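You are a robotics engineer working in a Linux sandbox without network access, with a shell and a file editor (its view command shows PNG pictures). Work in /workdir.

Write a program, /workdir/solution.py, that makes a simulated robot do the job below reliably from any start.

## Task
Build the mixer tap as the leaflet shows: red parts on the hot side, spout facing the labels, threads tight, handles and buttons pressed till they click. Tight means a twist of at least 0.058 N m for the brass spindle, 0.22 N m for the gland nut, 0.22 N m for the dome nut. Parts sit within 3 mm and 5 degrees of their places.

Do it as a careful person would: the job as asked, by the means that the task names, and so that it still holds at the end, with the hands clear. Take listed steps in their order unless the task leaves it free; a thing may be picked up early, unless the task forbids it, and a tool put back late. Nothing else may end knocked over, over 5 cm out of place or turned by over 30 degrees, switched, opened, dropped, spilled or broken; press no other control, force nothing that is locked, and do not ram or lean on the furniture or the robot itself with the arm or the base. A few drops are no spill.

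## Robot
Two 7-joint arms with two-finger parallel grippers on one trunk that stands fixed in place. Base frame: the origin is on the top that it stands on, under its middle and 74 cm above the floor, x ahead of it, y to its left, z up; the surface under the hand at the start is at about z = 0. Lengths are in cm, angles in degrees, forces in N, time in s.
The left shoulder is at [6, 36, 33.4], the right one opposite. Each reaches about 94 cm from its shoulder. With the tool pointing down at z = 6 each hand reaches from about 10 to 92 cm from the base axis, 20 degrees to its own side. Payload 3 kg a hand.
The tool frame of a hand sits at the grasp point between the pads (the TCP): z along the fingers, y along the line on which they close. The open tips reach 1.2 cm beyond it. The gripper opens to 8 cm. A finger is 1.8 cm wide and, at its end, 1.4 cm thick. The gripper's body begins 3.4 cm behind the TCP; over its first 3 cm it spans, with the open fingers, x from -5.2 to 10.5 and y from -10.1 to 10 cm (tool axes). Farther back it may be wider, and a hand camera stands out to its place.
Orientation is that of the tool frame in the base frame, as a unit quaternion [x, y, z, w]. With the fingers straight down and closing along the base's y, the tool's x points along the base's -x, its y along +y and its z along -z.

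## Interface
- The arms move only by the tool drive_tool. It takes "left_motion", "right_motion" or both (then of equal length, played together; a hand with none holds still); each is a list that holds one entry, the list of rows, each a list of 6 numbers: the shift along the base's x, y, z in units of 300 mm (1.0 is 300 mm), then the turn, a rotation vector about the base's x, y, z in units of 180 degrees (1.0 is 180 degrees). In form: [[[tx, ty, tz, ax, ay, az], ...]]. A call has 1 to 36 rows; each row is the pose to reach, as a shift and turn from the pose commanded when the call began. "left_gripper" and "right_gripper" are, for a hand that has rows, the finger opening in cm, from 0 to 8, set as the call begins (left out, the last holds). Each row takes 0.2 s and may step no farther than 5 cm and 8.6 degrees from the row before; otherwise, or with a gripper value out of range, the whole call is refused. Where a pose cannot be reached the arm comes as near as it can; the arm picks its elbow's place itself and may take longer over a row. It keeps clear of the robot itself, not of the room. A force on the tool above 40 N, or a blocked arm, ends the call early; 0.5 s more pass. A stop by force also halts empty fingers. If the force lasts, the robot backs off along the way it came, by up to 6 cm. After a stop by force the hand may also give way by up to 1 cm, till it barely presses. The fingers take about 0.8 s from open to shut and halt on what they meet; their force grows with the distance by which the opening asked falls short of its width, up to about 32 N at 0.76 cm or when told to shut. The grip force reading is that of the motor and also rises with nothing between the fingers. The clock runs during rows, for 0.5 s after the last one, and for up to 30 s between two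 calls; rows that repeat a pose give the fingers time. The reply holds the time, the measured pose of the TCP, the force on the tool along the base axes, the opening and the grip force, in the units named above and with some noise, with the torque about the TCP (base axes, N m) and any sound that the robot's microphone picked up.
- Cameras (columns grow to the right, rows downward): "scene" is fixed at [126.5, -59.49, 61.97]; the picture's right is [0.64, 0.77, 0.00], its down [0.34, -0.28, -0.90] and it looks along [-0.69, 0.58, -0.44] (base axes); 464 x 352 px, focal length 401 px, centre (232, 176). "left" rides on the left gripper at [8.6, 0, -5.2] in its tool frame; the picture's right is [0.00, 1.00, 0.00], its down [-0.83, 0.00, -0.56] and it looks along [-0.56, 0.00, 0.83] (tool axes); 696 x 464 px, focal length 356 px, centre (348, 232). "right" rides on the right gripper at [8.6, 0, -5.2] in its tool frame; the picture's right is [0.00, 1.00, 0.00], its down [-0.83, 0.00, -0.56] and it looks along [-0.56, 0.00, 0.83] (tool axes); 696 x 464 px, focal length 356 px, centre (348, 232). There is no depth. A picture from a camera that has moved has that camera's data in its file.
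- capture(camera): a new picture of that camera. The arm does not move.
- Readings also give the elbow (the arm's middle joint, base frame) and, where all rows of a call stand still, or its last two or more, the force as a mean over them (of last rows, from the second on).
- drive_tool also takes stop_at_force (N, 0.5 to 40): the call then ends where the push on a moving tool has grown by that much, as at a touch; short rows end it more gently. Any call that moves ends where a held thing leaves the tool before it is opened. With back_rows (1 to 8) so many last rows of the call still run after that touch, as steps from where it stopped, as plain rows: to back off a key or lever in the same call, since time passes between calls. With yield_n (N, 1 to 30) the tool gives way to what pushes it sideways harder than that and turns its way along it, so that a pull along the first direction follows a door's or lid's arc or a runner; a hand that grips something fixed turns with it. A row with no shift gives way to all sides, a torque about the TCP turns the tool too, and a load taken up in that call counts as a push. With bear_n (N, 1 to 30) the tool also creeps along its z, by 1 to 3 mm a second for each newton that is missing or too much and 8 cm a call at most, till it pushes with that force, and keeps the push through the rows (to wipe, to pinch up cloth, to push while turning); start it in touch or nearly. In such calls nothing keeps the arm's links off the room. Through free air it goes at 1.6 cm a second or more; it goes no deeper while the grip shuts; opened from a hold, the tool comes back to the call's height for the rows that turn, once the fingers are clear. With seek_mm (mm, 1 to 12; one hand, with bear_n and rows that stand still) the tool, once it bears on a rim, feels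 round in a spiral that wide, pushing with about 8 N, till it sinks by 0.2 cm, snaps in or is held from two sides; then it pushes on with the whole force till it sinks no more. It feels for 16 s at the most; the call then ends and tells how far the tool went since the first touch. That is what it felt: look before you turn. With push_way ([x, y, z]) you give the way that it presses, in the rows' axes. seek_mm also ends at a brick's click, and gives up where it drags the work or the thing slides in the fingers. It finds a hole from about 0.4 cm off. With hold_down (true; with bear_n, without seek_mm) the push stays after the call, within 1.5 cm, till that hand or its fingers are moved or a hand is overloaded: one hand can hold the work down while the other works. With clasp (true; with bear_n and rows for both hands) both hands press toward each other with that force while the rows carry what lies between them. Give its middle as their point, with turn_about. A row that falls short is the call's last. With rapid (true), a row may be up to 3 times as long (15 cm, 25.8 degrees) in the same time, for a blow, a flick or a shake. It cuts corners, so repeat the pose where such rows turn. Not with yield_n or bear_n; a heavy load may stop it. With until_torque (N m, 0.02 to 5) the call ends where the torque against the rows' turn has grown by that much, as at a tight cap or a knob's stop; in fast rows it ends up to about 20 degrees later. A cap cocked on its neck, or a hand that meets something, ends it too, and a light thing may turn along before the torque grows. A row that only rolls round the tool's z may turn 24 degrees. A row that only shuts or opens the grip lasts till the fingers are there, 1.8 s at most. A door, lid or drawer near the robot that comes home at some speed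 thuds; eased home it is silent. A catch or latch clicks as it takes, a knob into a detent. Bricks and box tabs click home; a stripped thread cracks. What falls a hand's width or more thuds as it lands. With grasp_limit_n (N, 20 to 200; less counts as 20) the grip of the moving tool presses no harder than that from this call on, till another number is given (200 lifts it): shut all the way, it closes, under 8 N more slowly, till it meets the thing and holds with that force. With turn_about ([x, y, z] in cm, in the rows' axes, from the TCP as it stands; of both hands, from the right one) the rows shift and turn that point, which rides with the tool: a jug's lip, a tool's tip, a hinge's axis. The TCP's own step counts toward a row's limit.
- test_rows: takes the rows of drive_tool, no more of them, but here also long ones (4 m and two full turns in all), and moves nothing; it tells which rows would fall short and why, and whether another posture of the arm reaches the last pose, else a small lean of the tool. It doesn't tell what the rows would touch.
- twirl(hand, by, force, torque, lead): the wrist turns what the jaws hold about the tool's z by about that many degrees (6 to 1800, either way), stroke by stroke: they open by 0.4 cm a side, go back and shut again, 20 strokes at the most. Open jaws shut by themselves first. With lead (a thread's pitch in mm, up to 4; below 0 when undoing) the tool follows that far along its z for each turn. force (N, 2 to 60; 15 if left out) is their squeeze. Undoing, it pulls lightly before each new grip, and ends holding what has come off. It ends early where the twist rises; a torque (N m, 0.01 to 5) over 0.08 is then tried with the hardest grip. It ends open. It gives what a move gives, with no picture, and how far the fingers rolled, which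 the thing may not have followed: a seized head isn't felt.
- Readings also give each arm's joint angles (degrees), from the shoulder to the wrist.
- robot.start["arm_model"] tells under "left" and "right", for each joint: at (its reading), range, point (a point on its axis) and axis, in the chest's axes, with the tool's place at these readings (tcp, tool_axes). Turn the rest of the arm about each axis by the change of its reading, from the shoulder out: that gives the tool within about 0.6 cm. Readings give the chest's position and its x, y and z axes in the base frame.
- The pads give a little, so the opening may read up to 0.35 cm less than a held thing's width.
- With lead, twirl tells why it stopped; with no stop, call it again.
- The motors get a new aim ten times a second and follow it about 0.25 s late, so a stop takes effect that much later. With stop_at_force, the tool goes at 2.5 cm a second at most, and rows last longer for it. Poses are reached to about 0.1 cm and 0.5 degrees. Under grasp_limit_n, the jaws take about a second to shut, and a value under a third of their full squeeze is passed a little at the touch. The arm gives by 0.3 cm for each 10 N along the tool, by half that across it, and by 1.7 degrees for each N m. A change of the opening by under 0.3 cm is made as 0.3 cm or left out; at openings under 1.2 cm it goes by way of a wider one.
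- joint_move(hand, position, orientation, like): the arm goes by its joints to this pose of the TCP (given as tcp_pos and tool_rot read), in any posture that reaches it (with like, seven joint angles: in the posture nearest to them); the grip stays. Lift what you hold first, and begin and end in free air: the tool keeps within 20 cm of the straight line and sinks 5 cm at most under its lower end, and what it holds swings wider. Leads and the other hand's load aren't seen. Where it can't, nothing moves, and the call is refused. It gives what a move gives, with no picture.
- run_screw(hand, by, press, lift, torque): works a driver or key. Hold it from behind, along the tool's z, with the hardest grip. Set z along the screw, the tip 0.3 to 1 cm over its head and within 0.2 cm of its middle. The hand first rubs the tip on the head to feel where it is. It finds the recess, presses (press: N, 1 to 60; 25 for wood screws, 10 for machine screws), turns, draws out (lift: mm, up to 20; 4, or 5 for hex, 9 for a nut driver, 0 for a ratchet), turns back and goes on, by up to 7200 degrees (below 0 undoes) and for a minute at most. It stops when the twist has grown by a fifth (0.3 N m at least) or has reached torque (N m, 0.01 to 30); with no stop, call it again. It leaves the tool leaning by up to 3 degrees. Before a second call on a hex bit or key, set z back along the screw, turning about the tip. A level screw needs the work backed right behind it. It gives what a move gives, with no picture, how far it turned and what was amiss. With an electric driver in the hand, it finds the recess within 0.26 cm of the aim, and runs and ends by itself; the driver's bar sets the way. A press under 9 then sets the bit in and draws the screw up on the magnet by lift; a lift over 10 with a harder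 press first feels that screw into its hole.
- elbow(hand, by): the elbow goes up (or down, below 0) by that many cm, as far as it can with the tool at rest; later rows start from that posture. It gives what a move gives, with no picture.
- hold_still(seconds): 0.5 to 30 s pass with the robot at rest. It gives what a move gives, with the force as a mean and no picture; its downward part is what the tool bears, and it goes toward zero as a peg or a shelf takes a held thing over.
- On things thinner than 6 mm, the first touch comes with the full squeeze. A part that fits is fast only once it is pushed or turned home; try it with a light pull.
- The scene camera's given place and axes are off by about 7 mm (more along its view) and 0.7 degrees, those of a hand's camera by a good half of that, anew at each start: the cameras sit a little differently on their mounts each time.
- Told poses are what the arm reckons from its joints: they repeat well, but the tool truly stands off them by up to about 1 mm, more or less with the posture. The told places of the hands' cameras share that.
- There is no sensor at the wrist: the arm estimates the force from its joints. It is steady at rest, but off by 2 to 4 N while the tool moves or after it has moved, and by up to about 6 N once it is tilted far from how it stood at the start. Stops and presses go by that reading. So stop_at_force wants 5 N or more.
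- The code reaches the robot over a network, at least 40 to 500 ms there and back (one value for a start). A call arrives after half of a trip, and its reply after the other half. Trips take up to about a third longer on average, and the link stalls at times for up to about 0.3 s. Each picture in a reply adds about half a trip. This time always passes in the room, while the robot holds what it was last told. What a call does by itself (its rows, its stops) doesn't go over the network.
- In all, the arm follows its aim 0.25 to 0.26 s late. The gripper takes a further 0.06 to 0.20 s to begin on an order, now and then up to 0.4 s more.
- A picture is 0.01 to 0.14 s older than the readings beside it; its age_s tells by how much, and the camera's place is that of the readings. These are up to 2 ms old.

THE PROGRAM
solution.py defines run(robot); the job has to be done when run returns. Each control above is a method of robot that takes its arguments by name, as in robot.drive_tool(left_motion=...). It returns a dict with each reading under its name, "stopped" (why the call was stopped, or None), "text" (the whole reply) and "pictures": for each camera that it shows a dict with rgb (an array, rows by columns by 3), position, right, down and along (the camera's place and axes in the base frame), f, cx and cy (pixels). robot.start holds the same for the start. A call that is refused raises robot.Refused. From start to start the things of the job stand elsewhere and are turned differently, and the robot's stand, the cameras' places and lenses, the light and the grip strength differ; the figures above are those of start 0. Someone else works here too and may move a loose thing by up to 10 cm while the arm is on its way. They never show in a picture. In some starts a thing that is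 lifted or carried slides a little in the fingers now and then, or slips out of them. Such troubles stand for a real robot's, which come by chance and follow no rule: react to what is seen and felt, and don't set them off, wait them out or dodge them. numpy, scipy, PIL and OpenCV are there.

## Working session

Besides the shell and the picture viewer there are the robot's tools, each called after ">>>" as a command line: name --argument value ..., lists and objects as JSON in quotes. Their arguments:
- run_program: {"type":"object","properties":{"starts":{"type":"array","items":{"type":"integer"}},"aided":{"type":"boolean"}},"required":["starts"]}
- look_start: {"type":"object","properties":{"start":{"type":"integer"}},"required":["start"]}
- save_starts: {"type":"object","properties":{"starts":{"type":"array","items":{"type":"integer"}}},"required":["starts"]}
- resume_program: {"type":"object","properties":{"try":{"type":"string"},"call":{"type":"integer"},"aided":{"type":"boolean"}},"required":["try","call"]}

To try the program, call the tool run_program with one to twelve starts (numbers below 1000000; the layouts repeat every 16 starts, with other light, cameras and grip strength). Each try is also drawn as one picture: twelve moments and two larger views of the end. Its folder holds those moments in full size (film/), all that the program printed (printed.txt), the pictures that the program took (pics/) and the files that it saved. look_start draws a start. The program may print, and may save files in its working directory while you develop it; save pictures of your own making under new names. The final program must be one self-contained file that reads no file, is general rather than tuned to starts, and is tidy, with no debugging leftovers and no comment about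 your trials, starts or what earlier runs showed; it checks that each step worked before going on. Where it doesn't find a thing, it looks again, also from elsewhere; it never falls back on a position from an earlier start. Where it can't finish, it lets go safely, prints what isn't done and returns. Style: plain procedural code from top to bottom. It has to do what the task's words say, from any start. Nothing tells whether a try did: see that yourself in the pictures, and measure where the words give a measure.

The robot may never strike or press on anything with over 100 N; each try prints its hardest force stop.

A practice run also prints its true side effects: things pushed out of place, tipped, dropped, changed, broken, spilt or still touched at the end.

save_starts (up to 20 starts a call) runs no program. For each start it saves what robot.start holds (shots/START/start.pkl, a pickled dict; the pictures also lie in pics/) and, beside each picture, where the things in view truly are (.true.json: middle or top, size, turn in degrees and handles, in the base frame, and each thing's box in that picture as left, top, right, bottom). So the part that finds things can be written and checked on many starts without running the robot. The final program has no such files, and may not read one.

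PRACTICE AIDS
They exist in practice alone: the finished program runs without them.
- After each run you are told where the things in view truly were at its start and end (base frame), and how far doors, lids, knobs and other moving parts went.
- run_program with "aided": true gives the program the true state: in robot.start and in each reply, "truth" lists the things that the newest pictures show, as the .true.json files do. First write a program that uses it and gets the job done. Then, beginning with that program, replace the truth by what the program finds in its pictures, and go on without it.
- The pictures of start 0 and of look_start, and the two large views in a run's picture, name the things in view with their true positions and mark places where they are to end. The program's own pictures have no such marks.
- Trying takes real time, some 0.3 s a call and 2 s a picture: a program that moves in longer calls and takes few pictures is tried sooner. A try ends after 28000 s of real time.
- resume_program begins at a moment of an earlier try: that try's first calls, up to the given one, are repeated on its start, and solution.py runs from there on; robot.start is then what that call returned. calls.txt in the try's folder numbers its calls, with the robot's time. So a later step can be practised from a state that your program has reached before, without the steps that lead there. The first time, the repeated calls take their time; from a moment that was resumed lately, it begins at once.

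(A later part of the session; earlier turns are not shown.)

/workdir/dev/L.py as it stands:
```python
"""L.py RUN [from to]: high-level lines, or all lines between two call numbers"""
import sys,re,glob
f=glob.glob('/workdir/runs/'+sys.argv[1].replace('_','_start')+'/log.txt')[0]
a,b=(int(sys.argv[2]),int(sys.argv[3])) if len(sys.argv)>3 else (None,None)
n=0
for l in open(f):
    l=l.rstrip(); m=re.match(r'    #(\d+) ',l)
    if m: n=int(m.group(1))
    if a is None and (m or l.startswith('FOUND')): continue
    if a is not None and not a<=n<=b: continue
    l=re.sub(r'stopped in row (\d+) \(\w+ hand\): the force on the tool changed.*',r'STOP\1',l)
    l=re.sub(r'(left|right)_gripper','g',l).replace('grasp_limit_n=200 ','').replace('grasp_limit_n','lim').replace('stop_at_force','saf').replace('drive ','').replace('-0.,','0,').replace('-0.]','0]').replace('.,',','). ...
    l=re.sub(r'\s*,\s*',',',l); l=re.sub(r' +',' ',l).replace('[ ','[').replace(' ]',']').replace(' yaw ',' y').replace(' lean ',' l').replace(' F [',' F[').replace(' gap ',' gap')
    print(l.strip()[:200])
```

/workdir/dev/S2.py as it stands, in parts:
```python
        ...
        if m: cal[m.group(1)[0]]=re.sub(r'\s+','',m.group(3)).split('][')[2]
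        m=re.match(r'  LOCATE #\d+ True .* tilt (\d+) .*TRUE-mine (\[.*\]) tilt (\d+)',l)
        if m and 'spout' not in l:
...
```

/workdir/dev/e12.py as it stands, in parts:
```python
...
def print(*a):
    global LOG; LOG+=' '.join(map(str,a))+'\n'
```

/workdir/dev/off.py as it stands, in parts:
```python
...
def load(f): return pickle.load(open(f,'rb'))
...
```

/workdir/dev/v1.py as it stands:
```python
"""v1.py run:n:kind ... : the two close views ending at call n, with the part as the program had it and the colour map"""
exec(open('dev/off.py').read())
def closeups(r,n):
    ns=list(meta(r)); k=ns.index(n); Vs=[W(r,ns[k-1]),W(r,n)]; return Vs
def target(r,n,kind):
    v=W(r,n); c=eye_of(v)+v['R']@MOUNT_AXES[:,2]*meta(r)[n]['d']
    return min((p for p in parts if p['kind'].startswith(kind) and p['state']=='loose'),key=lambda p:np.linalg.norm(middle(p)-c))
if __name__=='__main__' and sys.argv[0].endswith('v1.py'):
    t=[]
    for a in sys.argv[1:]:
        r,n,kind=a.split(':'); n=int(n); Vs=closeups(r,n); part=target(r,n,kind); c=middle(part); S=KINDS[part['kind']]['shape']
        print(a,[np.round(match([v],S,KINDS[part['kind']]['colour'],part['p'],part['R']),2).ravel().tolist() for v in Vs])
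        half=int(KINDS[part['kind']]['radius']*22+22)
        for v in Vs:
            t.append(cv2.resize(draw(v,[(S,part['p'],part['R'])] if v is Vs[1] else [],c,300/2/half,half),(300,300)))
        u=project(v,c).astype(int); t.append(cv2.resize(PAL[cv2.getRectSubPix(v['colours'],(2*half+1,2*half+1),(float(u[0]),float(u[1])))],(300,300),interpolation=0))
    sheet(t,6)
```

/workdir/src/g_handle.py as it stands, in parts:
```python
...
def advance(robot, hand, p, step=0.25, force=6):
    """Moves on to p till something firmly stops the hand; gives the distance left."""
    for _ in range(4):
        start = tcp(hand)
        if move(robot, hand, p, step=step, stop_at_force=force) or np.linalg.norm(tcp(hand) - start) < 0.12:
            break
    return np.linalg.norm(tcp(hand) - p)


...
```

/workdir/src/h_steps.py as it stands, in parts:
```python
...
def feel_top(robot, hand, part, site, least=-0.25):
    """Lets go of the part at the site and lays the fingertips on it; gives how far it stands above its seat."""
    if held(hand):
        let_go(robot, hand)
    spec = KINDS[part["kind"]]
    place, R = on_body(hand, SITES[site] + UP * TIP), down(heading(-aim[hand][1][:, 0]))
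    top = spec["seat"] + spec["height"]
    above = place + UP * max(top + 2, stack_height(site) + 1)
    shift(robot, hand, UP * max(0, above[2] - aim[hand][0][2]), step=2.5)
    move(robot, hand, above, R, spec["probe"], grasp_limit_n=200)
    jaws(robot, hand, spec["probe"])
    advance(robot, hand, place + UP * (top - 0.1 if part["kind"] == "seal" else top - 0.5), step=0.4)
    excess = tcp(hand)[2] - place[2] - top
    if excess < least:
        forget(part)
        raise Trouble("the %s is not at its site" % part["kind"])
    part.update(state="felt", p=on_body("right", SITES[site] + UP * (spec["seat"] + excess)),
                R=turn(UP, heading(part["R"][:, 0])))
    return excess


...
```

```bash
cd /workdir && python dev/L.py 023_56 673 690 | cut -c1-230; echo; python dev/L.py 023_51 1644 1658 | cut -c1-220; echo;  python dev/L.py 023_49 257 266 | cut -c1-200; grep -h -B1 "did not get" runs/023_start58/log.txt | sed 's/  */ /g' | cut -c1-260 | head
```

```text
#673 t1565 l [50.48,-5.88,14.25] y90 l0 F[1,0,-2] gap4.74
#674 t1567 l g=8.0 [50.25,-6.28,15.03] y115 l0 F[-1,0,1] gap7.94 left hand out of reach,approached as far as the arm can: row 4 (row 4: joint 7 at its end (1 is at the shoulder); short by 0.2 cm
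!! TROUBLE check_spout the left hand did not get to its place
#675 t1567 l g=8.0 [50.34,-6.26,14.96] y115 l0 F[0,0,2] gap7.94
#676 t1569 l [50.27,-6.22,19.04] y115 l0 F[0,-1,-1] gap7.94
#677 t1570 l [50.28,-6.22,19.02] y116 l0 F[0,-2,-1] gap7.94 left hand out of reach,approached as far as the arm can: row 1 (row 1: joint 7 at its end (1 is at the shoulder); short by 0.1 cm
!! TROUBLE check_spout the left hand did not get to its place
#678 t1570 l [50.25,-6.27,19.03] y117 l0 F[-1,-2,-1] gap7.94 left hand out of reach,approached as far as the arm can: row 1 (row 1: joint 7 at its end (1 is at the shoulder); short by 0.1 cm
!! TROUBLE check_spout the left hand did not get to its place
#679 t1571 l [50.26,-6.25,19.05] y117 l0 F[-1,-2,-1] gap7.94 left hand out of reach,approached as far as the arm can: row 1 (row 1: joint 7 at its end (1 is at the shoulder); short by 0.1 cm
!! TROUBLE check_spout the left hand did not get to its place
#680 t1572 l [50.26,-6.26,19.05] y117 l0 F[-1,-1,-1] gap7.94 left hand out of reach,approached as far as the arm can: row 1 (row 1: joint 7 at its end (1 is at the shoulder); short by 0.1 cm
!! TROUBLE check_spout the left hand did not get to its place
#681 t1573 l [50.26,-6.25,19.05] y117 l0 F[-1,-1,-1] gap7.94 left hand out of reach,approached as far as the arm can: row 1 (row 1: joint 7 at its end (1 is at the shoulder); short by 0.1 cm
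!! TROUBLE check_spout the left hand did not get to its place
#682 t1574 l [50.26,-6.25,19.05] y117 l0 F[-1,-1,-1] gap7.94 left hand out of reach,approached as far as the arm can: row 1 (row 1: joint 7 at its end (1 is at the shoulder); short by 0.1 cm
!! TROUBLE check_spout the left hand did not get to its place
#683 t1574 l [50.26,-6.26,19.05] y117 l0 F[-1,-1,-1] gap7.94 left hand out of reach,approached as far as the arm can: row 1 (row 1: joint 7 at its end (1 is at the shoulder); short by 0.1 cm
!! TROUBLE check_spout the left hand did not get to its place
!! GAVE UP () the left hand did not get to its place
#684 t1575 l [50.19,-6.04,19.03] y117 l0 F[0,1,-1] gap7.94 left hand out of reach,approached as far as the arm can: row 1 (row 1: joint 2,7 at its end (1 is at the shoulder); short by 1.5
!! TROUBLE fit_part the left hand did not get to its place
#685 t1576 l [50.22,-5.9,19.01] y117 l0 F[0,-2,1] gap7.94 left hand out of reach,approached as far as the arm can: row 1 (row 1: joint 7 at its end (1 is at the shoulder); short by 1.6 cm
!! TROUBLE fit_part the left hand did not get to its place
#686 t1577 l [50.2,-5.68,19.07] y117 l0 F[0,0,0] gap7.94 left hand out of reach,approached as far as the arm can: row 1 (row 1: joint 2,7 at its end (1 is at the shoulder); short by 1.5
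!! TROUBLE fit_part the left hand did not get to its place
#687 t1578 l [50.24,-5.53,19.07] y118 l0 F[0,-1,0] gap7.94 left hand out of reach,approached as far as the arm can: row 1 (row 1: joint 7 at its end (1 is at the shoulder); short by 1.6 cm
!! TROUBLE fit_part the left hand did not get to its place
#688 t1579 l [50.2,-5.33,19.04] y118 l0 F[0,-1,0] gap7.94 left hand out of reach,approached as far as the arm can: row 1 (row 1: joint 2,7 at its end (1 is at the shoulder); short by 1.5
!! TROUBLE fit_part the left hand did not get to its place
#689 t1580 l [50.14,-5.18,19.12] y118 l0 F[0,1,0] gap7.94 left hand out of reach,approached as far as the arm can: row 1 (row 1: joint 7 at its end (1 is at the shoulder); short by 1.6 cm
!! TROUBLE fit_part the left hand did not get to its place
#690 t1581 l [50.14,-5.17,19.1] y118 l0 F[0,0,0] gap7.94 left hand out of reach,approached as far as the arm can: row 1 (row 1: joint 7 at its end (1 is at the shoulder); short by 1.7 cm
!! TROUBLE fit_part the left hand did not get to its place

#1645 t3130 l g=8.0 [55.57,-2.15,21.21] y-90 l0 F[2,1,-1] gap7.96
SPOUT #1646 -0.65 [([56.8,-6.0,8.4],89.0)]
FAKE drag
#1647 t3134 l [50.56,-6.02,15.7] y0 l0 F[0,1,-1] gap7.96
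#1648 t3135 l [50.51,-6.05,16.] y0 l0 F[0,0,-1] gap7.96
#1649 t3137 l g=4.7 [50.52,-6.05,15.99] y0 l0 F[0,0,-1] gap4.66
#1650 t3139 l saf=10 [50.49,-6.02,11.13] y0 l0 F[1,1,-1] gap4.66
#1651 t3155 twirl l force=30 by=-90 [50.43,-5.85,11.17] y90 l0 F[0,-1,-1] gap5.41 rolled -90.0 | strokes: 3
#1652 t3156 l g=4.7 [50.43,-5.85,11.17] y90 l0 F[0,0,-1] gap4.69
#1653 t3158 l [50.46,-5.9,14.18] y89 l0 F[-1,0,-1] gap4.69
#1654 t3160 l g=8.0 [53.17,-5.88,16.28] y117 l0 F[0,0,-1] gap7.99 left hand out of reach,approached as far as the arm can: row 5 (row 5: joint 7 at its end (1 is at the shoulder); short by 1.3 cm
!! TROUBLE check_spout the left hand did not get to its place
#1655 t3162 l g=8.0 [53.17,-5.88,16.27] y117 l0 F[0,0,-1] gap7.99
#1656 t3164 l [53.07,-5.9,20.33] y117 l0 F[-1,0,-2] gap7.99
#1657 t3164 l [53.09,-5.89,20.31] y117 l0 F[-1,0,-2] gap7.99 left hand out of reach,approached as far as the arm can: row 1 (row 1: joint 7 at its end (1 is at the shoulder); short by 0.2 cm
!! TROUBLE check_spout the left hand did not get to its place
#1658 t3165 l [53.09,-5.89,20.31] y117 l0 F[0,0,-2] gap7.99 left hand out of reach,approached as far as the arm can: row 1 (row 1: joint 7 at its end (1 is at the shoulder); short by 0.2 cm
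!! TROUBLE check_spout the left hand did not get to its place

#258 t522 r g=2.69 [57.05,-8.71,38.55] y90 l45 F[0,-1,0] gap2.74
#259 t522 r [56.99,-2.38,32.22] y90 l45 F[0,0,1] gap2.74
#260 t525 r saf=8 [57.,-0.25,30.13] y90 l45 F[1,-1,1] gap2.74
#261 t526 r g=0.0 [57.01,-0.25,30.13] y90 l45 F[1,-1,1] gap1.04
#262 t526 l g=3.34 [56.96,3.01,27.01] y-90 l51 F[-1,2,1] gap3.35
#263 t528 l [56.92,10.8,33.24] y-90 l51 F[-2,1,2] gap3.35
#264 t531 l [45.98,47.02,30.04] y-0 l0 F[0,0,2] gap3.35
#265 t535 r [50.91,9.16,17.11] y-0 l1 F[0,-2,1] gap1.12 stopped in row 15 (right hand): the force on the tool passed its limit at 56 N (the readings are from after the stop); the command
!! TROUBLE fit_part the right hand did not get to its place
#266 t538 r [63.53,-20.9,8.13] y0 l0 F[1,0,1] gap1.12
 #759 t1861 drive r right_gripper=3.2 [58.59,-2.53,10.89] yaw -0 lean 1 F [-2., 2., 4.] gap 3.22 stopped in row 5 (right hand): the force on the tool passed its limit at 45 N (the readings are from after the stop); the commande
!! TROUBLE fit_part the right hand did not get to its place
--
 #768 t1882 drive r right_gripper=3.2 [59.15,-2.42,10.52] yaw 0 lean 2 F [-1., 2., 4.] gap 3.11 stopped in row 5 (right hand): the force on the tool passed its limit at 57 N (the readings are from after the stop); the commande
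!! TROUBLE fit_part the right hand did not get to its place
```

```bash
cd /workdir && for s in 49 50 51 52 53 54 55 56 57 58 60 61; do awk -v s=$s '/LOCATE.* seal /{p=1;c=0; print "--",s} p{print; c++} /INHAND|TROUBLE/{p=0}' runs/023_start$s/log.txt | sed -e 's/  */ /g; s/stopped in row \([0-9]*\) ([a-z]* hand): the force.*/STOP\1/; s/stopped in row \([0-9]*\) ([a-z]* hand): the held thing left.*/LEFT\1/; s/drive . //; s/right_gripper/g/; s/grasp_limit_n/lim/; s/stop_at_force/saf/; s/ t[0-9]* / /; s/ lean 0//; s/TRUE-mine/T-m/' | grep -v "PICK" | awk '/^--/{n++} n<=2' | cut -c1-120 | sed 's/INHAND.*T-m/INHAND/; s/LOCATE.*T-m/LOC/' ; done | head -120
```

```text
-- 49
 LOC [0.0, -0.04, 0.0] tilt 0
 #412 g=4.6 [ 67.03,-34.98, 5.51] yaw -30 F [ 0.,-2., 0.] gap 4.61 
 #413 saf=6 [ 66.99,-35.01, 2.56] yaw -30 F [ 1.,-1., 0.] gap 4.61 
 #414 lim=200 g=3.17 [ 67. ,-34.99, 2.56] yaw -30 F [ 1.,-1., 1.] gap 3.49 
 #415 saf=15 [ 66.98,-34.96, 3.41] yaw -30 F [0.,0.,0.] gap 3.17 LEFT3
 #416 saf=15 [ 66.95,-34.97, 4.93] yaw -30 F [ 1.,-2.,-1.] gap 3.28 
 #417 [50.52,-0.91,12.59] yaw 45 F [ 1.,-1.,-1.] gap 3.28 
 INHAND [16.4, -34.08, -10.03]
-- 49
 LOC [-0.09, -0.08, 0.13] tilt 0
 #455 g=4.6 [ 66.93,-34.88, 5.5 ] yaw 0 lean 2 F [ 1.,-2.,-0.] gap 4.61 
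 #456 saf=6 [ 66.93,-34.92, 2.41] yaw 0 lean 1 F [-1.,-0.,-0.] gap 4.61 
 #457 lim=200 g=3.17 [ 66.93,-34.93, 2.42] yaw 0 lean 1 F [-1.,-1.,-0.] gap 3.46 
 #458 saf=15 [ 66.91,-34.88, 2.67] yaw -0 lean 1 F [ 1.,-1.,-0.] gap 3.10 LEFT3
 #459 saf=15 [ 66.92,-34.86, 4.83] yaw -0 lean 1 F [ 1.,-2.,-1.] gap 3.28 
 #460 [50.43,-0.89,12.55] yaw 45 F [-1.,-2., 0.] gap 3.28 
 INHAND [16.53, -34.15, -1
-- 50
 LOC [-0.06, 0.0, 0.0] tilt 0
 #337 g=4.6 [ 67.04,-39.96, 5.49] yaw -0 F [ 2.,-0., 0.] gap 4.55 
 #338 saf=6 [ 67.02,-40.04, 2.59] yaw -0 F [ 2.,-2., 1.] gap 4.55 
 #339 lim=200 g=3.17 [ 67.02,-40.03, 2.59] yaw -0 F [ 2.,-2., 1.] gap 3.53 
 #340 saf=15 [ 67.06,-40.03, 3.57] yaw -0 F [ 1.,-2.,-0.] gap 3.08 LEFT3
 #341 saf=15 [ 67.1 ,-40.03, 4.95] yaw -0 F [ 1.,-1.,-0.] gap 3.08 
 #342 [ 59.53,-24.6 , 14.02] yaw 20 F [ 2.,-1., 1.] gap 3.08 
 #343 g=4.08 [ 56.46,-18.41, 13.99] yaw 29 F [2.,0.,1.] gap 4.09 heard: thud
 DROP #343 seal [ 56.46,-18.41, 13.99]
 #344 g=3.17 [ 56.51,-18.45, 13.99] yaw 29 F [2.,0.,1.] gap 3.18 
 #345 [50.48,-5.96,12.36] yaw 45 F [-0.,-1., 2.] gap 3.18 
 INHAND [7.79, -16.07, -10.
-- 50
 LOC [0.03, 0.05, 0.15] tilt 4
 #400 g=4.6 [ 58.29,-22.09, 5.16] yaw -75 F [ 2.,-1., 2.] gap 4.58 
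 #401 saf=6 [ 58.28,-22.01, 2.15] yaw -75 F [ 1.,-1., 0.] gap 4.58 STOP9
 #402 saf=6 [ 58.27,-22.06, 2.15] yaw -75 F [ 2.,-1., 1.] gap 4.58 STOP1
 #403 [ 58.27,-22.09, 2.21] yaw -75 F [ 2.,-2., 0.] gap 4.58 
 #404 lim=200 g=3.17 [ 58.27,-22.05, 2.22] yaw -75 F [ 2.,-2., 0.] gap 3.18 
!! TROUBLE fit_part the jaws missed the seal
-- 51
 LOC [-0.1, -0.1, 0.0] tilt 0
 #1553 g=4.6 [ 67.13,-39.87, 5.55] yaw 0 F [-1.,-1.,-0.] gap 4.59 
 #1554 saf=6 [ 67.09,-39.89, 2.53] yaw 0 F [ 0.,-1., 1.] gap 4.59 
 #1555 lim=200 g=3.17 [ 67.1 ,-39.89, 2.53] yaw 0 F [ 0.,-1., 2.] gap 3.50 
 #1556 saf=15 [ 67.11,-39.9 , 3.49] yaw 0 F [-1., 1.,-3.] gap 3.09 LEFT3
 #1557 saf=15 [ 67.1 ,-39.88, 4.97] yaw 0 F [ 1., 1.,-1.] gap 3.06 
 #1558 [50.6 ,-5.95,12.75] yaw 45 F [-2.,-0., 1.] gap 3.06 
 INHAND [-0.0, -0.05, -0.22
-- 52
 LOC [-0.05, -0.21, 0.04] tilt 0
 #346 g=4.6 [ 67. ,-44.75, 5.54] yaw -0 F [ 1., 2.,-0.] gap 4.60 
 #347 saf=6 [ 67.07,-44.79, 2.51] yaw -0 F [ 0.,-0., 0.] gap 4.60 
 #348 lim=200 g=3.17 [ 67.07,-44.8 , 2.51] yaw -0 F [ 0., 1.,-1.] gap 3.50 
 #349 saf=15 [ 67.05,-44.67, 3.44] yaw -0 F [ 0., 1.,-2.] gap 2.98 LEFT3
 #350 saf=15 [ 67.06,-44.66, 4.89] yaw -0 F [-1., 1.,-3.] gap 3.29 
 #351 [ 53.46,-16.97, 13.94] yaw 37 F [ 1., 0.,-1.] gap 3.29 
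 #352 g=4.29 [ 50.5 ,-10.75, 13.93] yaw 45 F [ 2., 0.,-1.] gap 4.28 
 DROP #352 seal [ 50.5 ,-10.75, 13.93]
 #353 g=3.17 [ 50.56,-10.86, 13.91] yaw 45 F [ 1.,-0.,-0.] gap 3.17 
 #354 [ 50.44,-10.88, 12.42] yaw 45 F [ 1.,-0.,-2.] gap 3.17 
 INHAND [16.67, -34.01, 
-- 52
 LOC [0.02, -0.11, 0.19] tilt 0
 #391 g=4.6 [ 67.04,-44.73, 5.44] yaw -0 F [ 2., 2.,-1.] gap 4.56 
 #392 saf=6 [ 67.1 ,-44.73, 2.37] yaw -0 F [ 2.,-1.,-1.] gap 4.56 
 #393 lim=200 g=3.17 [ 67.1 ,-44.77, 2.35] yaw -0 F [ 1.,-1.,-1.] gap 3.51 
 #394 saf=15 [ 67.16,-44.72, 3.31] yaw 0 F [ 0., 1.,-1.] gap 2.98 LEFT3
 #395 saf=15 [ 67.14,-44.73, 4.75] yaw 0 F [ 1., 0.,-2.] gap 3.00 
 #396 [ 50.55,-10.82, 12.42] yaw 45 F [ 0.,-1.,-2.] gap 3.00 
 INHAND [16.46, -34.07, 
-- 53
 LOC [-0.03, -0.04, 0.0] tilt 0
 #293 g=4.6 [ 67.03,-40. , 5.54] yaw -0 F [ 1., 1.,-1.] gap 4.58 
 #294 saf=6 [ 67.03,-39.93, 2.55] yaw -0 F [-0., 2.,-1.] gap 4.58 
 #295 lim=200 g=3.17 [ 67.03,-39.92, 2.55] yaw -0 F [-0., 2.,-1.] gap 3.51 
 #296 saf=15 [ 67.05,-39.94, 3.41] yaw -0 F [ 1., 0.,-2.] gap 2.98 LEFT3
 #297 saf=15 [ 67.07,-39.89, 5. ] yaw -0 F [1.,2.,1.] gap 3.29 
 #298 [50.45,-6.01,12.69] yaw 45 F [ 3., 1.,-2.] gap 3.29 
 INHAND [16.55, -33.99, -10.1
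-- 53
 LOC [-0.02, -0.08, 0.0] tilt 0
 #334 g=4.6 [ 67.01,-39.87, 5.63] yaw -0 F [ 0., 1.,-2.] gap 4.60 
 #335 saf=6 [ 66.98,-39.9 , 2.5 ] yaw -0 F [-0., 2., 0.] gap 4.60 
 #336 lim=200 g=3.17 [ 66.98,-39.91, 2.5 ] yaw -0 F [-0., 2., 0.] gap 3.51 
 #337 saf=15 [ 67.02,-39.86, 3.47] yaw -0 F [ 0., 1.,-2.] gap 2.98 LEFT3
 #338 saf=15 [ 66.97,-39.84, 4.91] yaw -0 F [2.,2.,1.] gap 3.02 
 #339 [50.48,-6.01,12.64] yaw 45 F [2.,2.,0.] gap 3.02 
 INHAND [16.49, -33.92, -
-- 54
 LOC [0.02, -0.13, 0.05] tilt 0
 #344 g=4.6 [ 67. ,-39.94, 5.54] yaw 0 F [-1.,-0.,-0.] gap 4.60 
 #345 saf=6 [ 66.96,-39.87, 2.48] yaw 0 F [-1.,-1., 1.] gap 4.60 
 #346 lim=200 g=3.17 [ 66.97,-39.87, 2.5 ] yaw 0 F [-1.,-0., 1.] gap 3.55 
 #347 saf=15 [ 67.03,-39.89, 3.36] yaw 0 F [-0.,-2.,-1.] gap 3.08 LEFT3
 #348 saf=15 [ 66.96,-39.91, 4.9 ] yaw 0 F [-1.,-0.,-2.] gap 3.08 
 #349 [50.5 ,-6.01,12.57] yaw 45 F [-1., 0., 2.] gap 3.08 
 INHAND [0.09, 0.0, -0.22]
-- 55
 LOC [0.09, -0.1, 0.0] tilt 0
 #687 g=4.6 [ 66.92,-39.96, 5.54] yaw 0 F [-2., 0.,-0.] gap 4.60 
 #688 saf=6 [ 66.89,-39.88, 2.58] yaw 0 F [-2., 0.,-2.] gap 4.60 
 #689 lim=200 g=3.17 [ 66.89,-39.87, 2.57] yaw 0 F [-3., 0.,-2.] gap 3.51 
 #690 saf=15 [ 66.92,-39.85, 3.43] yaw 0 F [-0.,-1.,-2.] gap 3.19 LEFT3
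 #691 saf=15 [ 66.87,-39.86, 4.94] yaw 0 F [-2., 1.,-1.] gap 3.19 
 #692 [ 66.89,-39.86, 10.95] yaw 0 F [-1., 1.,-1.] gap 3.19 
 #693 g=4.19 [ 66.88,-39.86, 13.96] yaw 0 F [-1.,-0.,-1.] gap 4.20 
 DROP #693 seal [ 66.88,-39.86, 13.96]
 #694 g=3.17 [ 66.88,-39.84, 13.96] yaw 0 F [-1.,-0.,-1.] gap 3.19 
 #695 [50.46,-6.02,12.81] yaw 45 F [-1., 1., 0.] gap 3.19 
 INHAND [16.32, -33.9, -10.
-- 55
 LOC [0.05, -0.04, -0.04] tilt 7
 #732 g=4.6 [ 66.36,-39.5 , 5.61] yaw 0 lean 9 F [-2., 0.,-1.] gap 4.60 
 #733 saf=6 [ 66.73,-39.8 , 2.7 ] yaw 0 lean 9 F [-2., 0.,-1.] gap 4.60 
 #734 lim=200 g=3.17 [ 66.72,-39.81, 2.67] yaw 0 lean 9 F [-2., 0.,-1.] gap 3.51 
 #735 saf=15 [ 66.69,-39.72, 3.48] yaw 0 lean 9 F [-1., 2.,-2.] gap 2.98 LEFT3
 #736 saf=15 [ 66.47,-39.57, 5.11] yaw 0 lean 9 F [-1., 0.,-1.] gap 3.28 
 #737 [50.53,-5.92,12.85] yaw 45 F [-1., 2.,-1.] gap 3.28 
 INHAND [16.28, -33.97, -1
-- 56
```

```bash
cd /workdir && grep -h "^w " runs/02[12]_start*/log.txt | sort | awk '{print}' | cut -c1-80 | awk '{k=$2" "$4; s[k]=s[k]" "$8"/"$10"/"$12"/"$14} END{for(k in s) print k":",s[k]}' | sort; ls -d runs/02[12]*; python - <<'EOF'
import json
t=json.load(open('/workdir/shots/0/pics/000_scene.true.json'))
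t=t['things'] if isinstance(t,dict) else t
for q in t:
    if any(w in q['name'] for w in ('seal','stand','peg','pin','rest')): print(q)
EOF
```

```text
3.05 1.:  ]/[/,-40./2.2] 0./body/67./, body/67./,/
3.05 2.:  0./body/67./, ,-0.07,/]/[/,-45. ]/[/,-40./2.2] body/67./,/
3.17 0.4:  3.16/0.62/1/1 3.02/0.62/0/1
3.17 1.0:  3.16/0.49/2/1 3.10/0.37/2/1 3.17/0.36/4/1
3.17 3.0:  3.16/0.49/1/1 3.10/0.57/0/1
3.25 0.4:  3.20/0.33/2/1 3.24/0.83/0/1
3.25 1.0:  3.24/0.67/0/1 3.17/0.38/3/1 3.17/0.71/0/1 3.17/0.26/1/1 3.20/0.95/1/1
3.25 2.:  0./body/67./,
3.25 3.0:  3.24/0.91/0/2 3.17/0.75/0/1
3.35 0.4:  3.27/3.08/0/1 3.31/0.35/2/1 3.34/3.06/0/1 3.28/0.87/0/1
3.35 1.0:  3.39/0.43/0/0 3.28/0.41/2/1 3.28/0.81/0/1
3.35 3.0:  3.28/0.86/0/1 3.31/0.92/0/1
runs/021_start0
runs/021_start1
runs/021_start2
runs/021_start3
runs/021_start4
runs/021_start5
runs/021_start6
runs/021_start7
runs/022_start0
runs/022_start3
runs/022_start4
runs/022_start7
{'name': 'spout seal', 'centre': [67.0, -35.0, 2.2], 'size': [3.6, 3.5, 0.5], 'yaw': 90.0, 'tilt': 0, 'foot_top_z': [1.9, 2.4], 'box': [132, 303, 150, 318]}
{'name': 'brass spindle', 'centre': [43.5, -34.1, 1.7], 'size': [1.9, 1.8, 5.8], 'yaw': 168.0, 'tilt': 96, 'foot_top_z': [0.5, 2.9], 'box': [85, 252, 110, 263]}
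{'name': 'brass spindle', 'centre': [65.6, 9.6, 1.7], 'size': [1.9, 1.8, 5.8], 'yaw': 110.0, 'tilt': 96, 'foot_top_z': [0.5, 2.9], 'box': [275, 223, 296, 236]}
```

```bash
cd /workdir/dev && cat v2.py; C=0 H=45 python v2.py 023_49:411 023_53:292 023_50:399 023_52:345
```

```text
"""v2.py run:n ... : the two close views ending at call n, around the middle, and the colour map"""
exec(open('dev/v1.py').read().split("if __name__")[0])
t=[]
for a in sys.argv[1:]:
    r,n=a.split(':'); n=int(n); Vs=closeups(r,n); half=int(os.environ.get('H',70))
    for v in Vs: t.append(cv2.resize(np.uint8(255*(v['rgb'][232-half:232+half,348-half:348+half,::-1]/255)**.8),(220,220),interpolation=cv2.INTER_AREA if half>110 else cv2.INTER_CUBIC))
    if 'C' in os.environ: t.append(cv2.resize(PAL[v['colours'][232-half:232+half,348-half:348+half]],(220,220),interpolation=0))
sheet(t,6)Traceback (most recent call last):
  File "/workdir/dev/v2.py", line 2, in <module>
    exec(open('dev/v1.py').read().split("if __name__")[0])
         ~~~~^^^^^^^^^^^^^
FileNotFoundError: [Errno 2] No such file or directory: 'dev/v1.py'
```

```bash
cd /workdir && C=1 H=45 python dev/v2.py 023_49:411 023_53:292 023_50:399 023_52:345; cat dev/v1.py | head -20
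```

```text
"""v1.py run:n:kind ... : the two close views ending at call n, with the part as the program had it and the colour map"""
exec(open('dev/off.py').read())
def closeups(r,n):
    ns=list(meta(r)); k=ns.index(n); Vs=[W(r,ns[k-1]),W(r,n)]; return Vs
def target(r,n,kind):
    v=W(r,n); c=eye_of(v)+v['R']@MOUNT_AXES[:,2]*meta(r)[n]['d']
    return min((p for p in parts if p['kind'].startswith(kind) and p['state']=='loose'),key=lambda p:np.linalg.norm(middle(p)-c))
if __name__=='__main__' and sys.argv[0].endswith('v1.py'):
    t=[]
    for a in sys.argv[1:]:
        r,n,kind=a.split(':'); n=int(n); Vs=closeups(r,n); part=target(r,n,kind); c=middle(part); S=KINDS[part['kind']]['shape']
        print(a,[np.round(match([v],S,KINDS[part['kind']]['colour'],part['p'],part['R']),2).ravel().tolist() for v in Vs])
        half=int(KINDS[part['kind']]['radius']*22+22)
        for v in Vs:
            t.append(cv2.resize(draw(v,[(S,part['p'],part['R'])] if v is Vs[1] else [],c,300/2/half,half),(300,300)))
        u=project(v,c).astype(int); t.append(cv2.resize(PAL[cv2.getRectSubPix(v['colours'],(2*half+1,2*half+1),(float(u[0]),float(u[1])))],(300,300),interpolation=0))
    sheet(t,6)
```

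View /workdir/v/a.png

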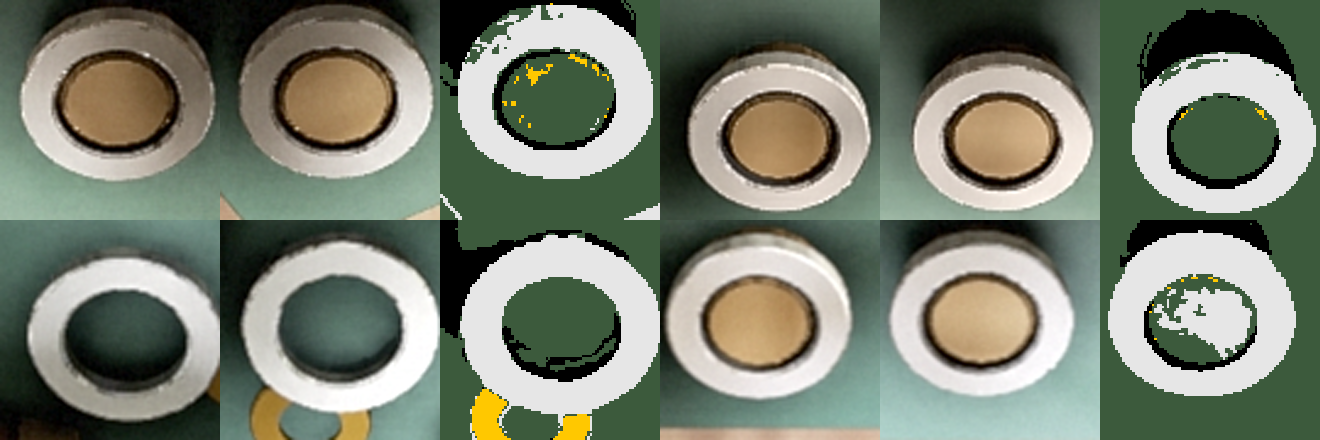

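```bash
cd /workdir && for s in 56 58 60; do awk -v s=$s '/DROP.* packing /{d=1} d&&/LOCATE.* packing /{p=1; print "--",s} p{print} /INHAND|TROUBLE|SETDOWN/{p=0}' runs/023_start$s/log.txt | sed -e 's/  */ /g; s/stopped in row \([0-9]*\) ([a-z]* hand): the force.*/STOP\1/; s/stopped in row \([0-9]*\) ([a-z]* hand): the held thing left.*/LEFT\1/; s/drive . //; s/[a-z]*_gripper/g/; s/grasp_limit_n/lim/; s/stop_at_force/saf/; s/ t[0-9]* / /; s/ lean 0//; s/TRUE-mine/T-m/' | awk '/^--/{n++} n<=3' | cut -c1-130  ; done | head -90
```

```text
-- 56
 LOCATE #304 True packing [51.04, 11.13, 1.7] tilt 180 hd -76 sc 0.87 T-m [-0.04, 0.07, -0.0] tilt 180
 #305 g=3.46 [51.05,11.14, 5.21] yaw -90 F [-1.,-1., 2.] gap 3.44 
 #306 saf=6 [51.04,11.15, 2.2 ] yaw -90 F [-0.,-1., 2.] gap 3.44 
 #307 lim=20 g=0.0 [51.04,11.14, 2.21] yaw -90 F [ 0.,-1., 2.] gap 1.15 
 #308 saf=15 [51. ,11.13, 4.61] yaw -90 F [ 0.,-2.,-1.] gap 1.12 
 PICK left pass cost 14 gap 1.12 [-0. ,-0. , 0.51] [0.,0.,1.]
 #309 [57. , 3.03,33.01] yaw -90 lean 90 F [ 2., 1.,-3.] gap 1.12 
 INHAND #310 0. [-0. ,-0. , 0.51] [0.,0.,1.] packing [57.0, 2.52, 33.01] tilt 90 hd -90 sc 0.87 T-m [-0.1, 0.18, -0.11] tilt 92
-- 56
 LOCATE #344 True packing [59.1, -22.09, 1.7] tilt 180 hd 78 sc 0.78 T-m [-0.1, -0.01, 0.0] tilt 180
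 #345 g=3.46 [ 59.12,-22.04, 5.18] yaw 0 F [1.,1.,1.] gap 6.54 
 #346 saf=6 [ 59.15,-22.09, 2.19] yaw 0 F [2.,1.,2.] gap 3.44 
 #347 lim=20 g=0.0 [ 59.15,-22.08, 2.23] yaw 0 F [ 2.,-0., 2.] gap 1.15 
 #348 saf=15 [ 59.11,-22.14, 4.6 ] yaw 0 F [ 2., 0.,-0.] gap 1.15 
 PICK right pass cost 5 gap 1.15 [0.05,0. ,0.53] [-0.,-0., 1.]
 #349 [56.94,-2.97,32.96] yaw 90 lean 90 F [-0.,-2., 1.] gap 1.12 
 INHAND #350 0. [0.05,0. ,0.53] [-0.,-0., 1.] packing [56.94, -2.44, 32.91] tilt 90 hd 90 sc 0.78 T-m [-0.04, -0.06, -0.01] tilt 9
-- 56
 LOCATE #368 True packing [49.49, 23.04, 0.9] tilt 0 hd 60 sc 1.07 T-m [-0.09, 0.06, -0.0] tilt 0
 #369 g=3.39 [49.48,23.02, 5.14] yaw -0 F [-0., 1.,-0.] gap 3.44 
 #370 saf=6 [49.49,22.97, 2.16] yaw -0 F [-1., 0., 0.] gap 3.44 STOP9
 #371 saf=6 [49.48,22.97, 2.16] yaw -0 F [-1.,-1., 2.] gap 3.44 STOP1
 #372 [49.48,22.99, 2.27] yaw -0 F [-0.,-0.,-0.] gap 3.44 
 #373 lim=20 g=0.0 [49.48,22.99, 2.28] yaw -0 F [-1.,-1.,-0.] gap 1.12 
!! TROUBLE fit_part the packing sits badly in the jaws
-- 58
 LOCATE #349 True packing [58.79, 38.7, 0.8] tilt 180 hd -94 sc 0.88 T-m [0.01, -0.1, 0.0] tilt 180
 #350 g=3.46 [58.84,38.76, 4.25] yaw 0 F [-1., 0., 0.] gap 5.99 
 #351 saf=6 [58.8 ,38.68, 1.26] yaw 0 F [0.,1.,0.] gap 3.48 
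 #352 lim=20 g=0.0 [58.79,38.68, 1.27] yaw 0 F [0.,1.,0.] gap 1.15 
 #353 saf=15 [58.8 ,38.69, 3.66] yaw 0 F [-0., 1.,-1.] gap 1.15 
 PICK left pass cost 5 gap 1.15 [-0. ,-0. , 0.47] [-0., 0., 1.]
 #354 [57.01, 2.98,33.02] yaw -90 lean 90 F [-1.,-0.,-0.] gap 1.11 
 INHAND #355 0. [-0. ,-0. , 0.47] [-0., 0., 1.] packing [57.01, 2.51, 33.02] tilt 90 hd -90 sc 0.88 T-m [-0.01, -0.01, -0.02] tilt
-- 58
 LOCATE #373 True packing [46.78, -35.05, 0.9] tilt 0 hd 96 sc 0.85 T-m [0.02, 0.05, 0.0] tilt 0
 #374 g=3.39 [ 46.79,-35.02, 5.16] yaw 0 F [-1.,-3., 0.] gap 3.37 
 #375 saf=6 [ 46.82,-34.98, 2.14] yaw 0 F [ 2.,-2., 2.] gap 3.37 STOP9
 #376 saf=6 [ 46.82,-34.97, 2.14] yaw 0 F [ 2.,-1., 2.] gap 3.37 STOP1
 #377 [ 46.81,-34.97, 2.24] yaw 0 F [ 3.,-1., 2.] gap 3.37 
 #378 lim=20 g=0.0 [ 46.8 ,-34.97, 2.22] yaw 0 F [ 2.,-0., 2.] gap 1.11 
!! TROUBLE fit_part the packing sits badly in the jaws
-- 58
 LOCATE #387 True packing [47.43, -35.03, 0.9] tilt 0 hd 151 sc 0.90 T-m [0.07, 0.03, 0.0] tilt 0
 #388 g=3.39 [ 47.38,-35.02, 5.16] yaw -0 F [-0.,-1.,-0.] gap 3.37 
 #389 saf=6 [ 47.39,-35.05, 2.16] yaw -0 F [ 1.,-1., 1.] gap 3.37 STOP9
 #390 saf=6 [ 47.39,-35.06, 2.16] yaw -0 F [ 0.,-1.,-0.] gap 3.37 STOP1
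 #391 [ 47.42,-35.09, 2.24] yaw -0 F [ 1.,-1.,-0.] gap 3.37 
 #392 lim=20 g=0.0 [ 47.44,-35.04, 2.22] yaw -0 F [ 1.,-1., 1.] gap 1.11 
!! TROUBLE fit_part the packing sits badly in the jaws
-- 60
 LOCATE #510 True packing [57.04, -33.43, 1.7] tilt 180 hd -160 sc 0.72 T-m [-0.04, 0.03, 0.0] tilt 180
 #511 g=3.46 [ 57.02,-33.4 , 5.23] yaw 0 F [-0., 0., 4.] gap 3.45 
 #512 saf=6 [ 57.04,-33.47, 2.19] yaw 0 F [-1.,-2., 3.] gap 3.45 
 #513 lim=20 g=0.0 [ 57.03,-33.46, 2.23] yaw 0 F [-0.,-2., 3.] gap 1.12 
 #514 saf=15 [ 57.08,-33.47, 4.6 ] yaw 0 F [ 1.,-1., 1.] gap 1.10 
 PICK right pass cost 5 gap 1.10 [-0.01, 0. , 0.53] [-0.,-0., 1.]
 #515 [57.02,-3.04,33.04] yaw 90 lean 90 F [ 2.,-2., 1.] gap 1.10 
 INHAND #516 0. [-0.01, 0. , 0.53] [-0.,-0., 1.] packing [57.02, -2.51, 33.05] tilt 90 hd 90 sc 0.72 T-m [-0.02, 0.01, -0.05] tilt
-- 60
 LOCATE #534 True packing [47.61, 24.04, 0.9] tilt 0 hd -171 sc 1.06 T-m [-0.01, 0.06, -0.0] tilt 0
 #535 g=3.39 [47.57,24.05, 5.14] yaw -0 F [ 2., 0.,-1.] gap 3.35 
 #536 saf=6 [47.58,24.06, 2.14] yaw -0 F [ 2.,-0.,-2.] gap 3.35 STOP9
 #537 saf=6 [47.58,24.06, 2.14] yaw -0 F [ 2.,-0.,-2.] gap 3.35 STOP1
 #538 [47.58,24.06, 2.24] yaw -0 F [ 1.,-1.,-2.] gap 3.35 
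 #539 lim=20 g=0.0 [47.57,24.06, 2.22] yaw -0 F [ 1.,-1.,-2.] gap 1.10 
!! TROUBLE fit_part the packing sits badly in the jaws
-- 60
 LOCATE #548 True packing [47.55, 23.97, 0.9] tilt 0 hd 107 sc 1.06 T-m [-0.05, 0.03, 0.0] tilt 0
 #549 g=3.39 [47.58,24.02, 5.19] yaw -0 F [ 0.,-0., 0.] gap 3.45 
 #550 saf=6 [47.56,23.93, 2.14] yaw -0 F [-0., 1.,-0.] gap 3.45 STOP9
 #551 saf=6 [47.56,23.93, 2.14] yaw -0 F [-1., 2.,-0.] gap 3.45 STOP1
 #552 [47.55,23.91, 2.28] yaw -0 F [ 0., 2.,-2.] gap 3.45 
 #553 lim=20 g=0.0 [47.55,23.93, 2.37] yaw -0 F [-1., 2., 2.] gap 1.12 STOP1
!! TROUBLE fit_part the packing sits badly in the jaws
```

```bash
cd /workdir && for f in runs/0{17,18,19,20}_start*/log.txt; do awk -v s=$f '/LOCATE.* seal /{p=1; print "--",s} p{print} /INHAND|TROUBLE|PICK/{p=0}' $f | sed -e 's/  */ /g; s/stopped in row \([0-9]*\) ([a-z]* hand): the force.*/STOP\1/; s/stopped in row \([0-9]*\) ([a-z]* hand): the held thing left.*/LEFT\1/; s/drive . //; s/[a-z]*_gripper/g/; s/grasp_limit_n/lim/; s/stop_at_force/saf/; s/ t[0-9]* / /; s/ lean 0//' | awk '/^--/{n++} n<=1' | grep -v -E "LOCATE|g=4|saf=6" | cut -c1-110 ; done | head -24; awk '/LOCATE.* packing /{p=1} p{print} /FEEL/{if(p)exit}' runs/023_start53/log.txt | sed -e 's/  */ /g; s/stopped in row \([0-9]*\) ([a-z]* hand): the force.*/STOP\1/; s/drive . //; s/[a-z]*_gripper/g/; s/grasp_limit_n/lim/; s/stop_at_force/saf/' | cut -c1-130; python - <<'EOF'
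import json
t=json.load(open('/workdir/shots/0/pics/000_scene.true.json'))
t=t['things'] if isinstance(t,dict) else t
for q in t: print(q['name'],q.get('centre'),q.get('size'))
EOF
```

```text
-- runs/019_start5/log.txt
 #328 lim=200 g=3.25 [ 67.02,-40.03, 2.61] yaw 0 F [-0.,-0., 3.] gap 3.53 
 #329 saf=15 [ 67.03,-39.94, 3.48] yaw 0 F [1.,1.,0.] gap 3.08 LEFT3
 PICK right fit gap 3.08 [0.04,0. ,0.74] [ 0., 0.,-1.]
-- runs/020_start0/log.txt
 #298 lim=200 g=3.25 [ 66.95,-34.92, 2.53] yaw -0 F [1.,0.,0.] gap 3.53 
 #299 saf=15 [ 66.92,-34.95, 3.43] yaw -0 F [ 1.,-0., 0.] gap 3.17 LEFT3
 #300 saf=15 [ 66.88,-34.98, 4.95] yaw -0 F [ 0.,-1.,-1.] gap 3.17 
 PICK right fit cost 6 gap 3.17 [ 0.01,-0. , 0.64] [-0.01, 0. ,-1. ]
-- runs/020_start1/log.txt
 #421 lim=200 g=3.25 [ 66.89,-35.12, 2.52] yaw -0 F [1.,2.,0.] gap 3.54 
 #422 saf=15 [ 66.9 ,-35.09, 3.46] yaw -0 F [ 1., 2.,-1.] gap 3.20 LEFT3
 #423 saf=15 [ 66.85,-35.08, 4.88] yaw -0 F [ 0., 1.,-1.] gap 3.20 
 PICK right fit cost 6 gap 3.20 [ 0.02,-0. , 0.75] [ 0., 0.,-1.]
-- runs/020_start13/log.txt
 #343 lim=200 g=3.25 [ 66.97,-45. , 2.67] yaw 0 F [-0., 2., 1.] gap 3.55 
 #344 saf=15 [ 66.96,-44.99, 3.39] yaw 0 F [ 0., 2.,-1.] gap 3.24 LEFT3
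 #345 saf=15 [ 66.97,-45.04, 5.05] yaw 0 F [-0., 2.,-1.] gap 3.24 
 PICK right fit cost 6 gap 3.24 [0.02,0. ,0.72] [-0.,-0.,-1.]
-- runs/020_start3/log.txt
 #307 lim=200 g=3.25 [ 66.94,-40.01, 2.6 ] yaw -0 F [-0.,-0., 2.] gap 3.56 
 #308 saf=15 [ 66.95,-40.06, 3.5 ] yaw -0 F [-1.,-1.,-1.] gap 3.20 LEFT3
 #309 saf=15 [ 66.88,-40.01, 5. ] yaw -0 F [-2.,-2.,-2.] gap 3.20 
 PICK right fit cost 6 gap 3.20 [ 0.01,-0. , 0.67] [ 0., 0.,-1.]
 LOCATE #234 True packing [59.52, -40.02, 1.9] tilt 0 hd -122 sc 0.80 TRUE-mine [-0.02, 0.02, -0.0] tilt 0
 #235 t488 g=3.39 [ 59.53,-40.01, 5.64] yaw 0 lean 0 F [ 0.,-1.,-2.] gap 3.38 
 #236 t490 saf=6 [ 59.58,-39.99, 2.63] yaw 0 lean 0 F [ 2., 0.,-0.] gap 3.38 
 #237 t492 lim=20 g=0.0 [ 59.57,-39.99, 2.62] yaw 0 lean 0 F [ 2., 1.,-0.] gap 2.26 
 #238 t494 saf=15 [ 59.49,-39.97, 5.05] yaw 0 lean 0 F [ 1., 2.,-1.] gap 2.26 
 PICK right fit cost 5 gap 2.26 [ 0.05,-0. , 0.72] [ 0., 0.,-1.]
 #239 t495 [ 58.44,-37. , 15.03] yaw -0 lean 0 F [ 1.,-1.,-0.] gap 2.26 
 #240 t496 g=3.26 [ 56.2 ,-31.13, 15.02] yaw -0 lean 0 F [2.,1.,1.] gap 3.27 heard: thud
 DROP #240 packing [ 56.2 ,-31.13, 15.02]
 #241 t498 g=0 [ 56.14,-31.05, 15.01] yaw 0 lean 0 F [2.,1.,1.] gap 0.00 
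!! TROUBLE fit_part the packing slipped in the fingers
 #242 t500 [ 46.03,-46.99, 29.96] yaw 0 lean 0 F [ 2., 0.,-2.] gap 0.00 
 #243 t504 g=8.0 [59.5 ,28.96,11.17] yaw -90 lean 0 F [-1.,-0.,-1.] gap 8.00 
 #245 t507 g=8.0 [58.56,28.02,11.17] yaw -0 lean 0 F [-1.,-0.,-1.] gap 8.00 
 LOCATE #246 True packing [59.49, 28.0, 1.9] tilt 0 hd 153 sc 0.99 TRUE-mine [0.01, 0.0, 0.0] tilt 0
 #247 t509 g=3.39 [59.48,28.1 , 5.63] yaw -0 lean 0 F [-0.,-0.,-0.] gap 3.36 
 #248 t511 saf=6 [59.48,27.98, 2.63] yaw -0 lean 0 F [-1., 1.,-1.] gap 3.36 
 #249 t513 lim=20 g=0.0 [59.47,27.99, 2.63] yaw -0 lean 0 F [-1., 1.,-0.] gap 2.26 
 #250 t515 saf=15 [59.42,28.05, 5.04] yaw -0 lean 0 F [-0., 0.,-1.] gap 2.26 
 PICK left fit cost 5 gap 2.26 [-0.02, 0. , 0.73] [ 0.,-0.,-1.]
 #251 t519 [ 50.35,-16.15, 14.06] yaw -0 lean 0 F [-0., 1., 0.] gap 2.26 
 INHAND #252 0. [-0.02, 0. , 0.73] [ 0.,-0.,-1.] packing [50.37, -16.15, 13.33] tilt 0 hd -91 sc 0.99 TRUE-mine [0.03, -0.05, -0.0
 #253 t520 [ 50.35,-16.15, 13.73] yaw -0 lean 0 F [0.,1.,0.] gap 2.26 
 #254 t524 saf=6 [ 50.39,-16.16, 9.41] yaw -0 lean 0 F [-0.,-1., 0.] gap 2.26 
 IN packing foot 8.64
 #255 t525 lim=200 g=3.46 [ 50.39,-16.16, 9.41] yaw -0 lean 0 F [-0.,-1., 0.] gap 3.46 
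 #256 t527 [ 50.4 ,-16.12, 14.38] yaw -0 lean 0 F [-0., 0.,-1.] gap 3.46 
 #257 t528 lim=200 g=1.3 [ 50.47,-16.19, 14.38] yaw -0 lean 0 F [-0., 0.,-1.] gap 1.25 
 #258 t528 lim=200 g=1.3 [ 50.46,-16.19, 14.38] yaw -0 lean 0 F [-0., 0.,-1.] gap 1.25 
 #259 t532 saf=6 [ 50.49,-16.2 , 10.17] yaw -0 lean 0 F [-1., 0., 1.] gap 1.25 STOP12
 #260 t533 saf=6 [ 50.48,-16.2 , 10.17] yaw -0 lean 0 F [-1., 0., 0.] gap 1.25 STOP2
 FEEL packing left 0.02
red jumper valve [59.3, 18.1, 2.5] [1.9, 1.9, 3.2]
brass washer [67.0, -28.5, 2.2] [2.5, 2.4, 0.2]
cone packing [59.5, -35.0, 2.3] [2.4, 2.3, 0.8]
black jumper valve [53.9, -28.5, 2.5] [1.9, 1.9, 3.2]
brass washer [67.0, 26.5, 2.2] [2.5, 2.4, 0.2]
cone packing [59.5, 33.0, 2.3] [2.4, 2.3, 0.8]
spout seal [67.0, -35.0, 2.2] [3.6, 3.5, 0.5]
swivel spout [65.7, 0.1, 2.9] [3.6, 16.4, 4.4]
brass spindle [43.5, -34.1, 1.7] [1.9, 1.8, 5.8]
gland nut [54.5, -34.5, 2.0] [3.8, 3.7, 2.2]
fluted handle [64.0, -23.3, 2.6] [4.9, 4.8, 3.4]
red index button [71.4, 19.7, 1.7] [2.2, 2.2, 1.5]
brass spindle [65.6, 9.6, 1.7] [1.9, 1.8, 5.8]
gland nut [51.3, 19.6, 2.0] [3.8, 3.7, 2.2]
fluted handle [34.9, 25.2, 1.7] [4.9, 4.8, 3.4]
blue index button [47.4, -27.7, 1.7] [2.2, 2.2, 1.5]
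```

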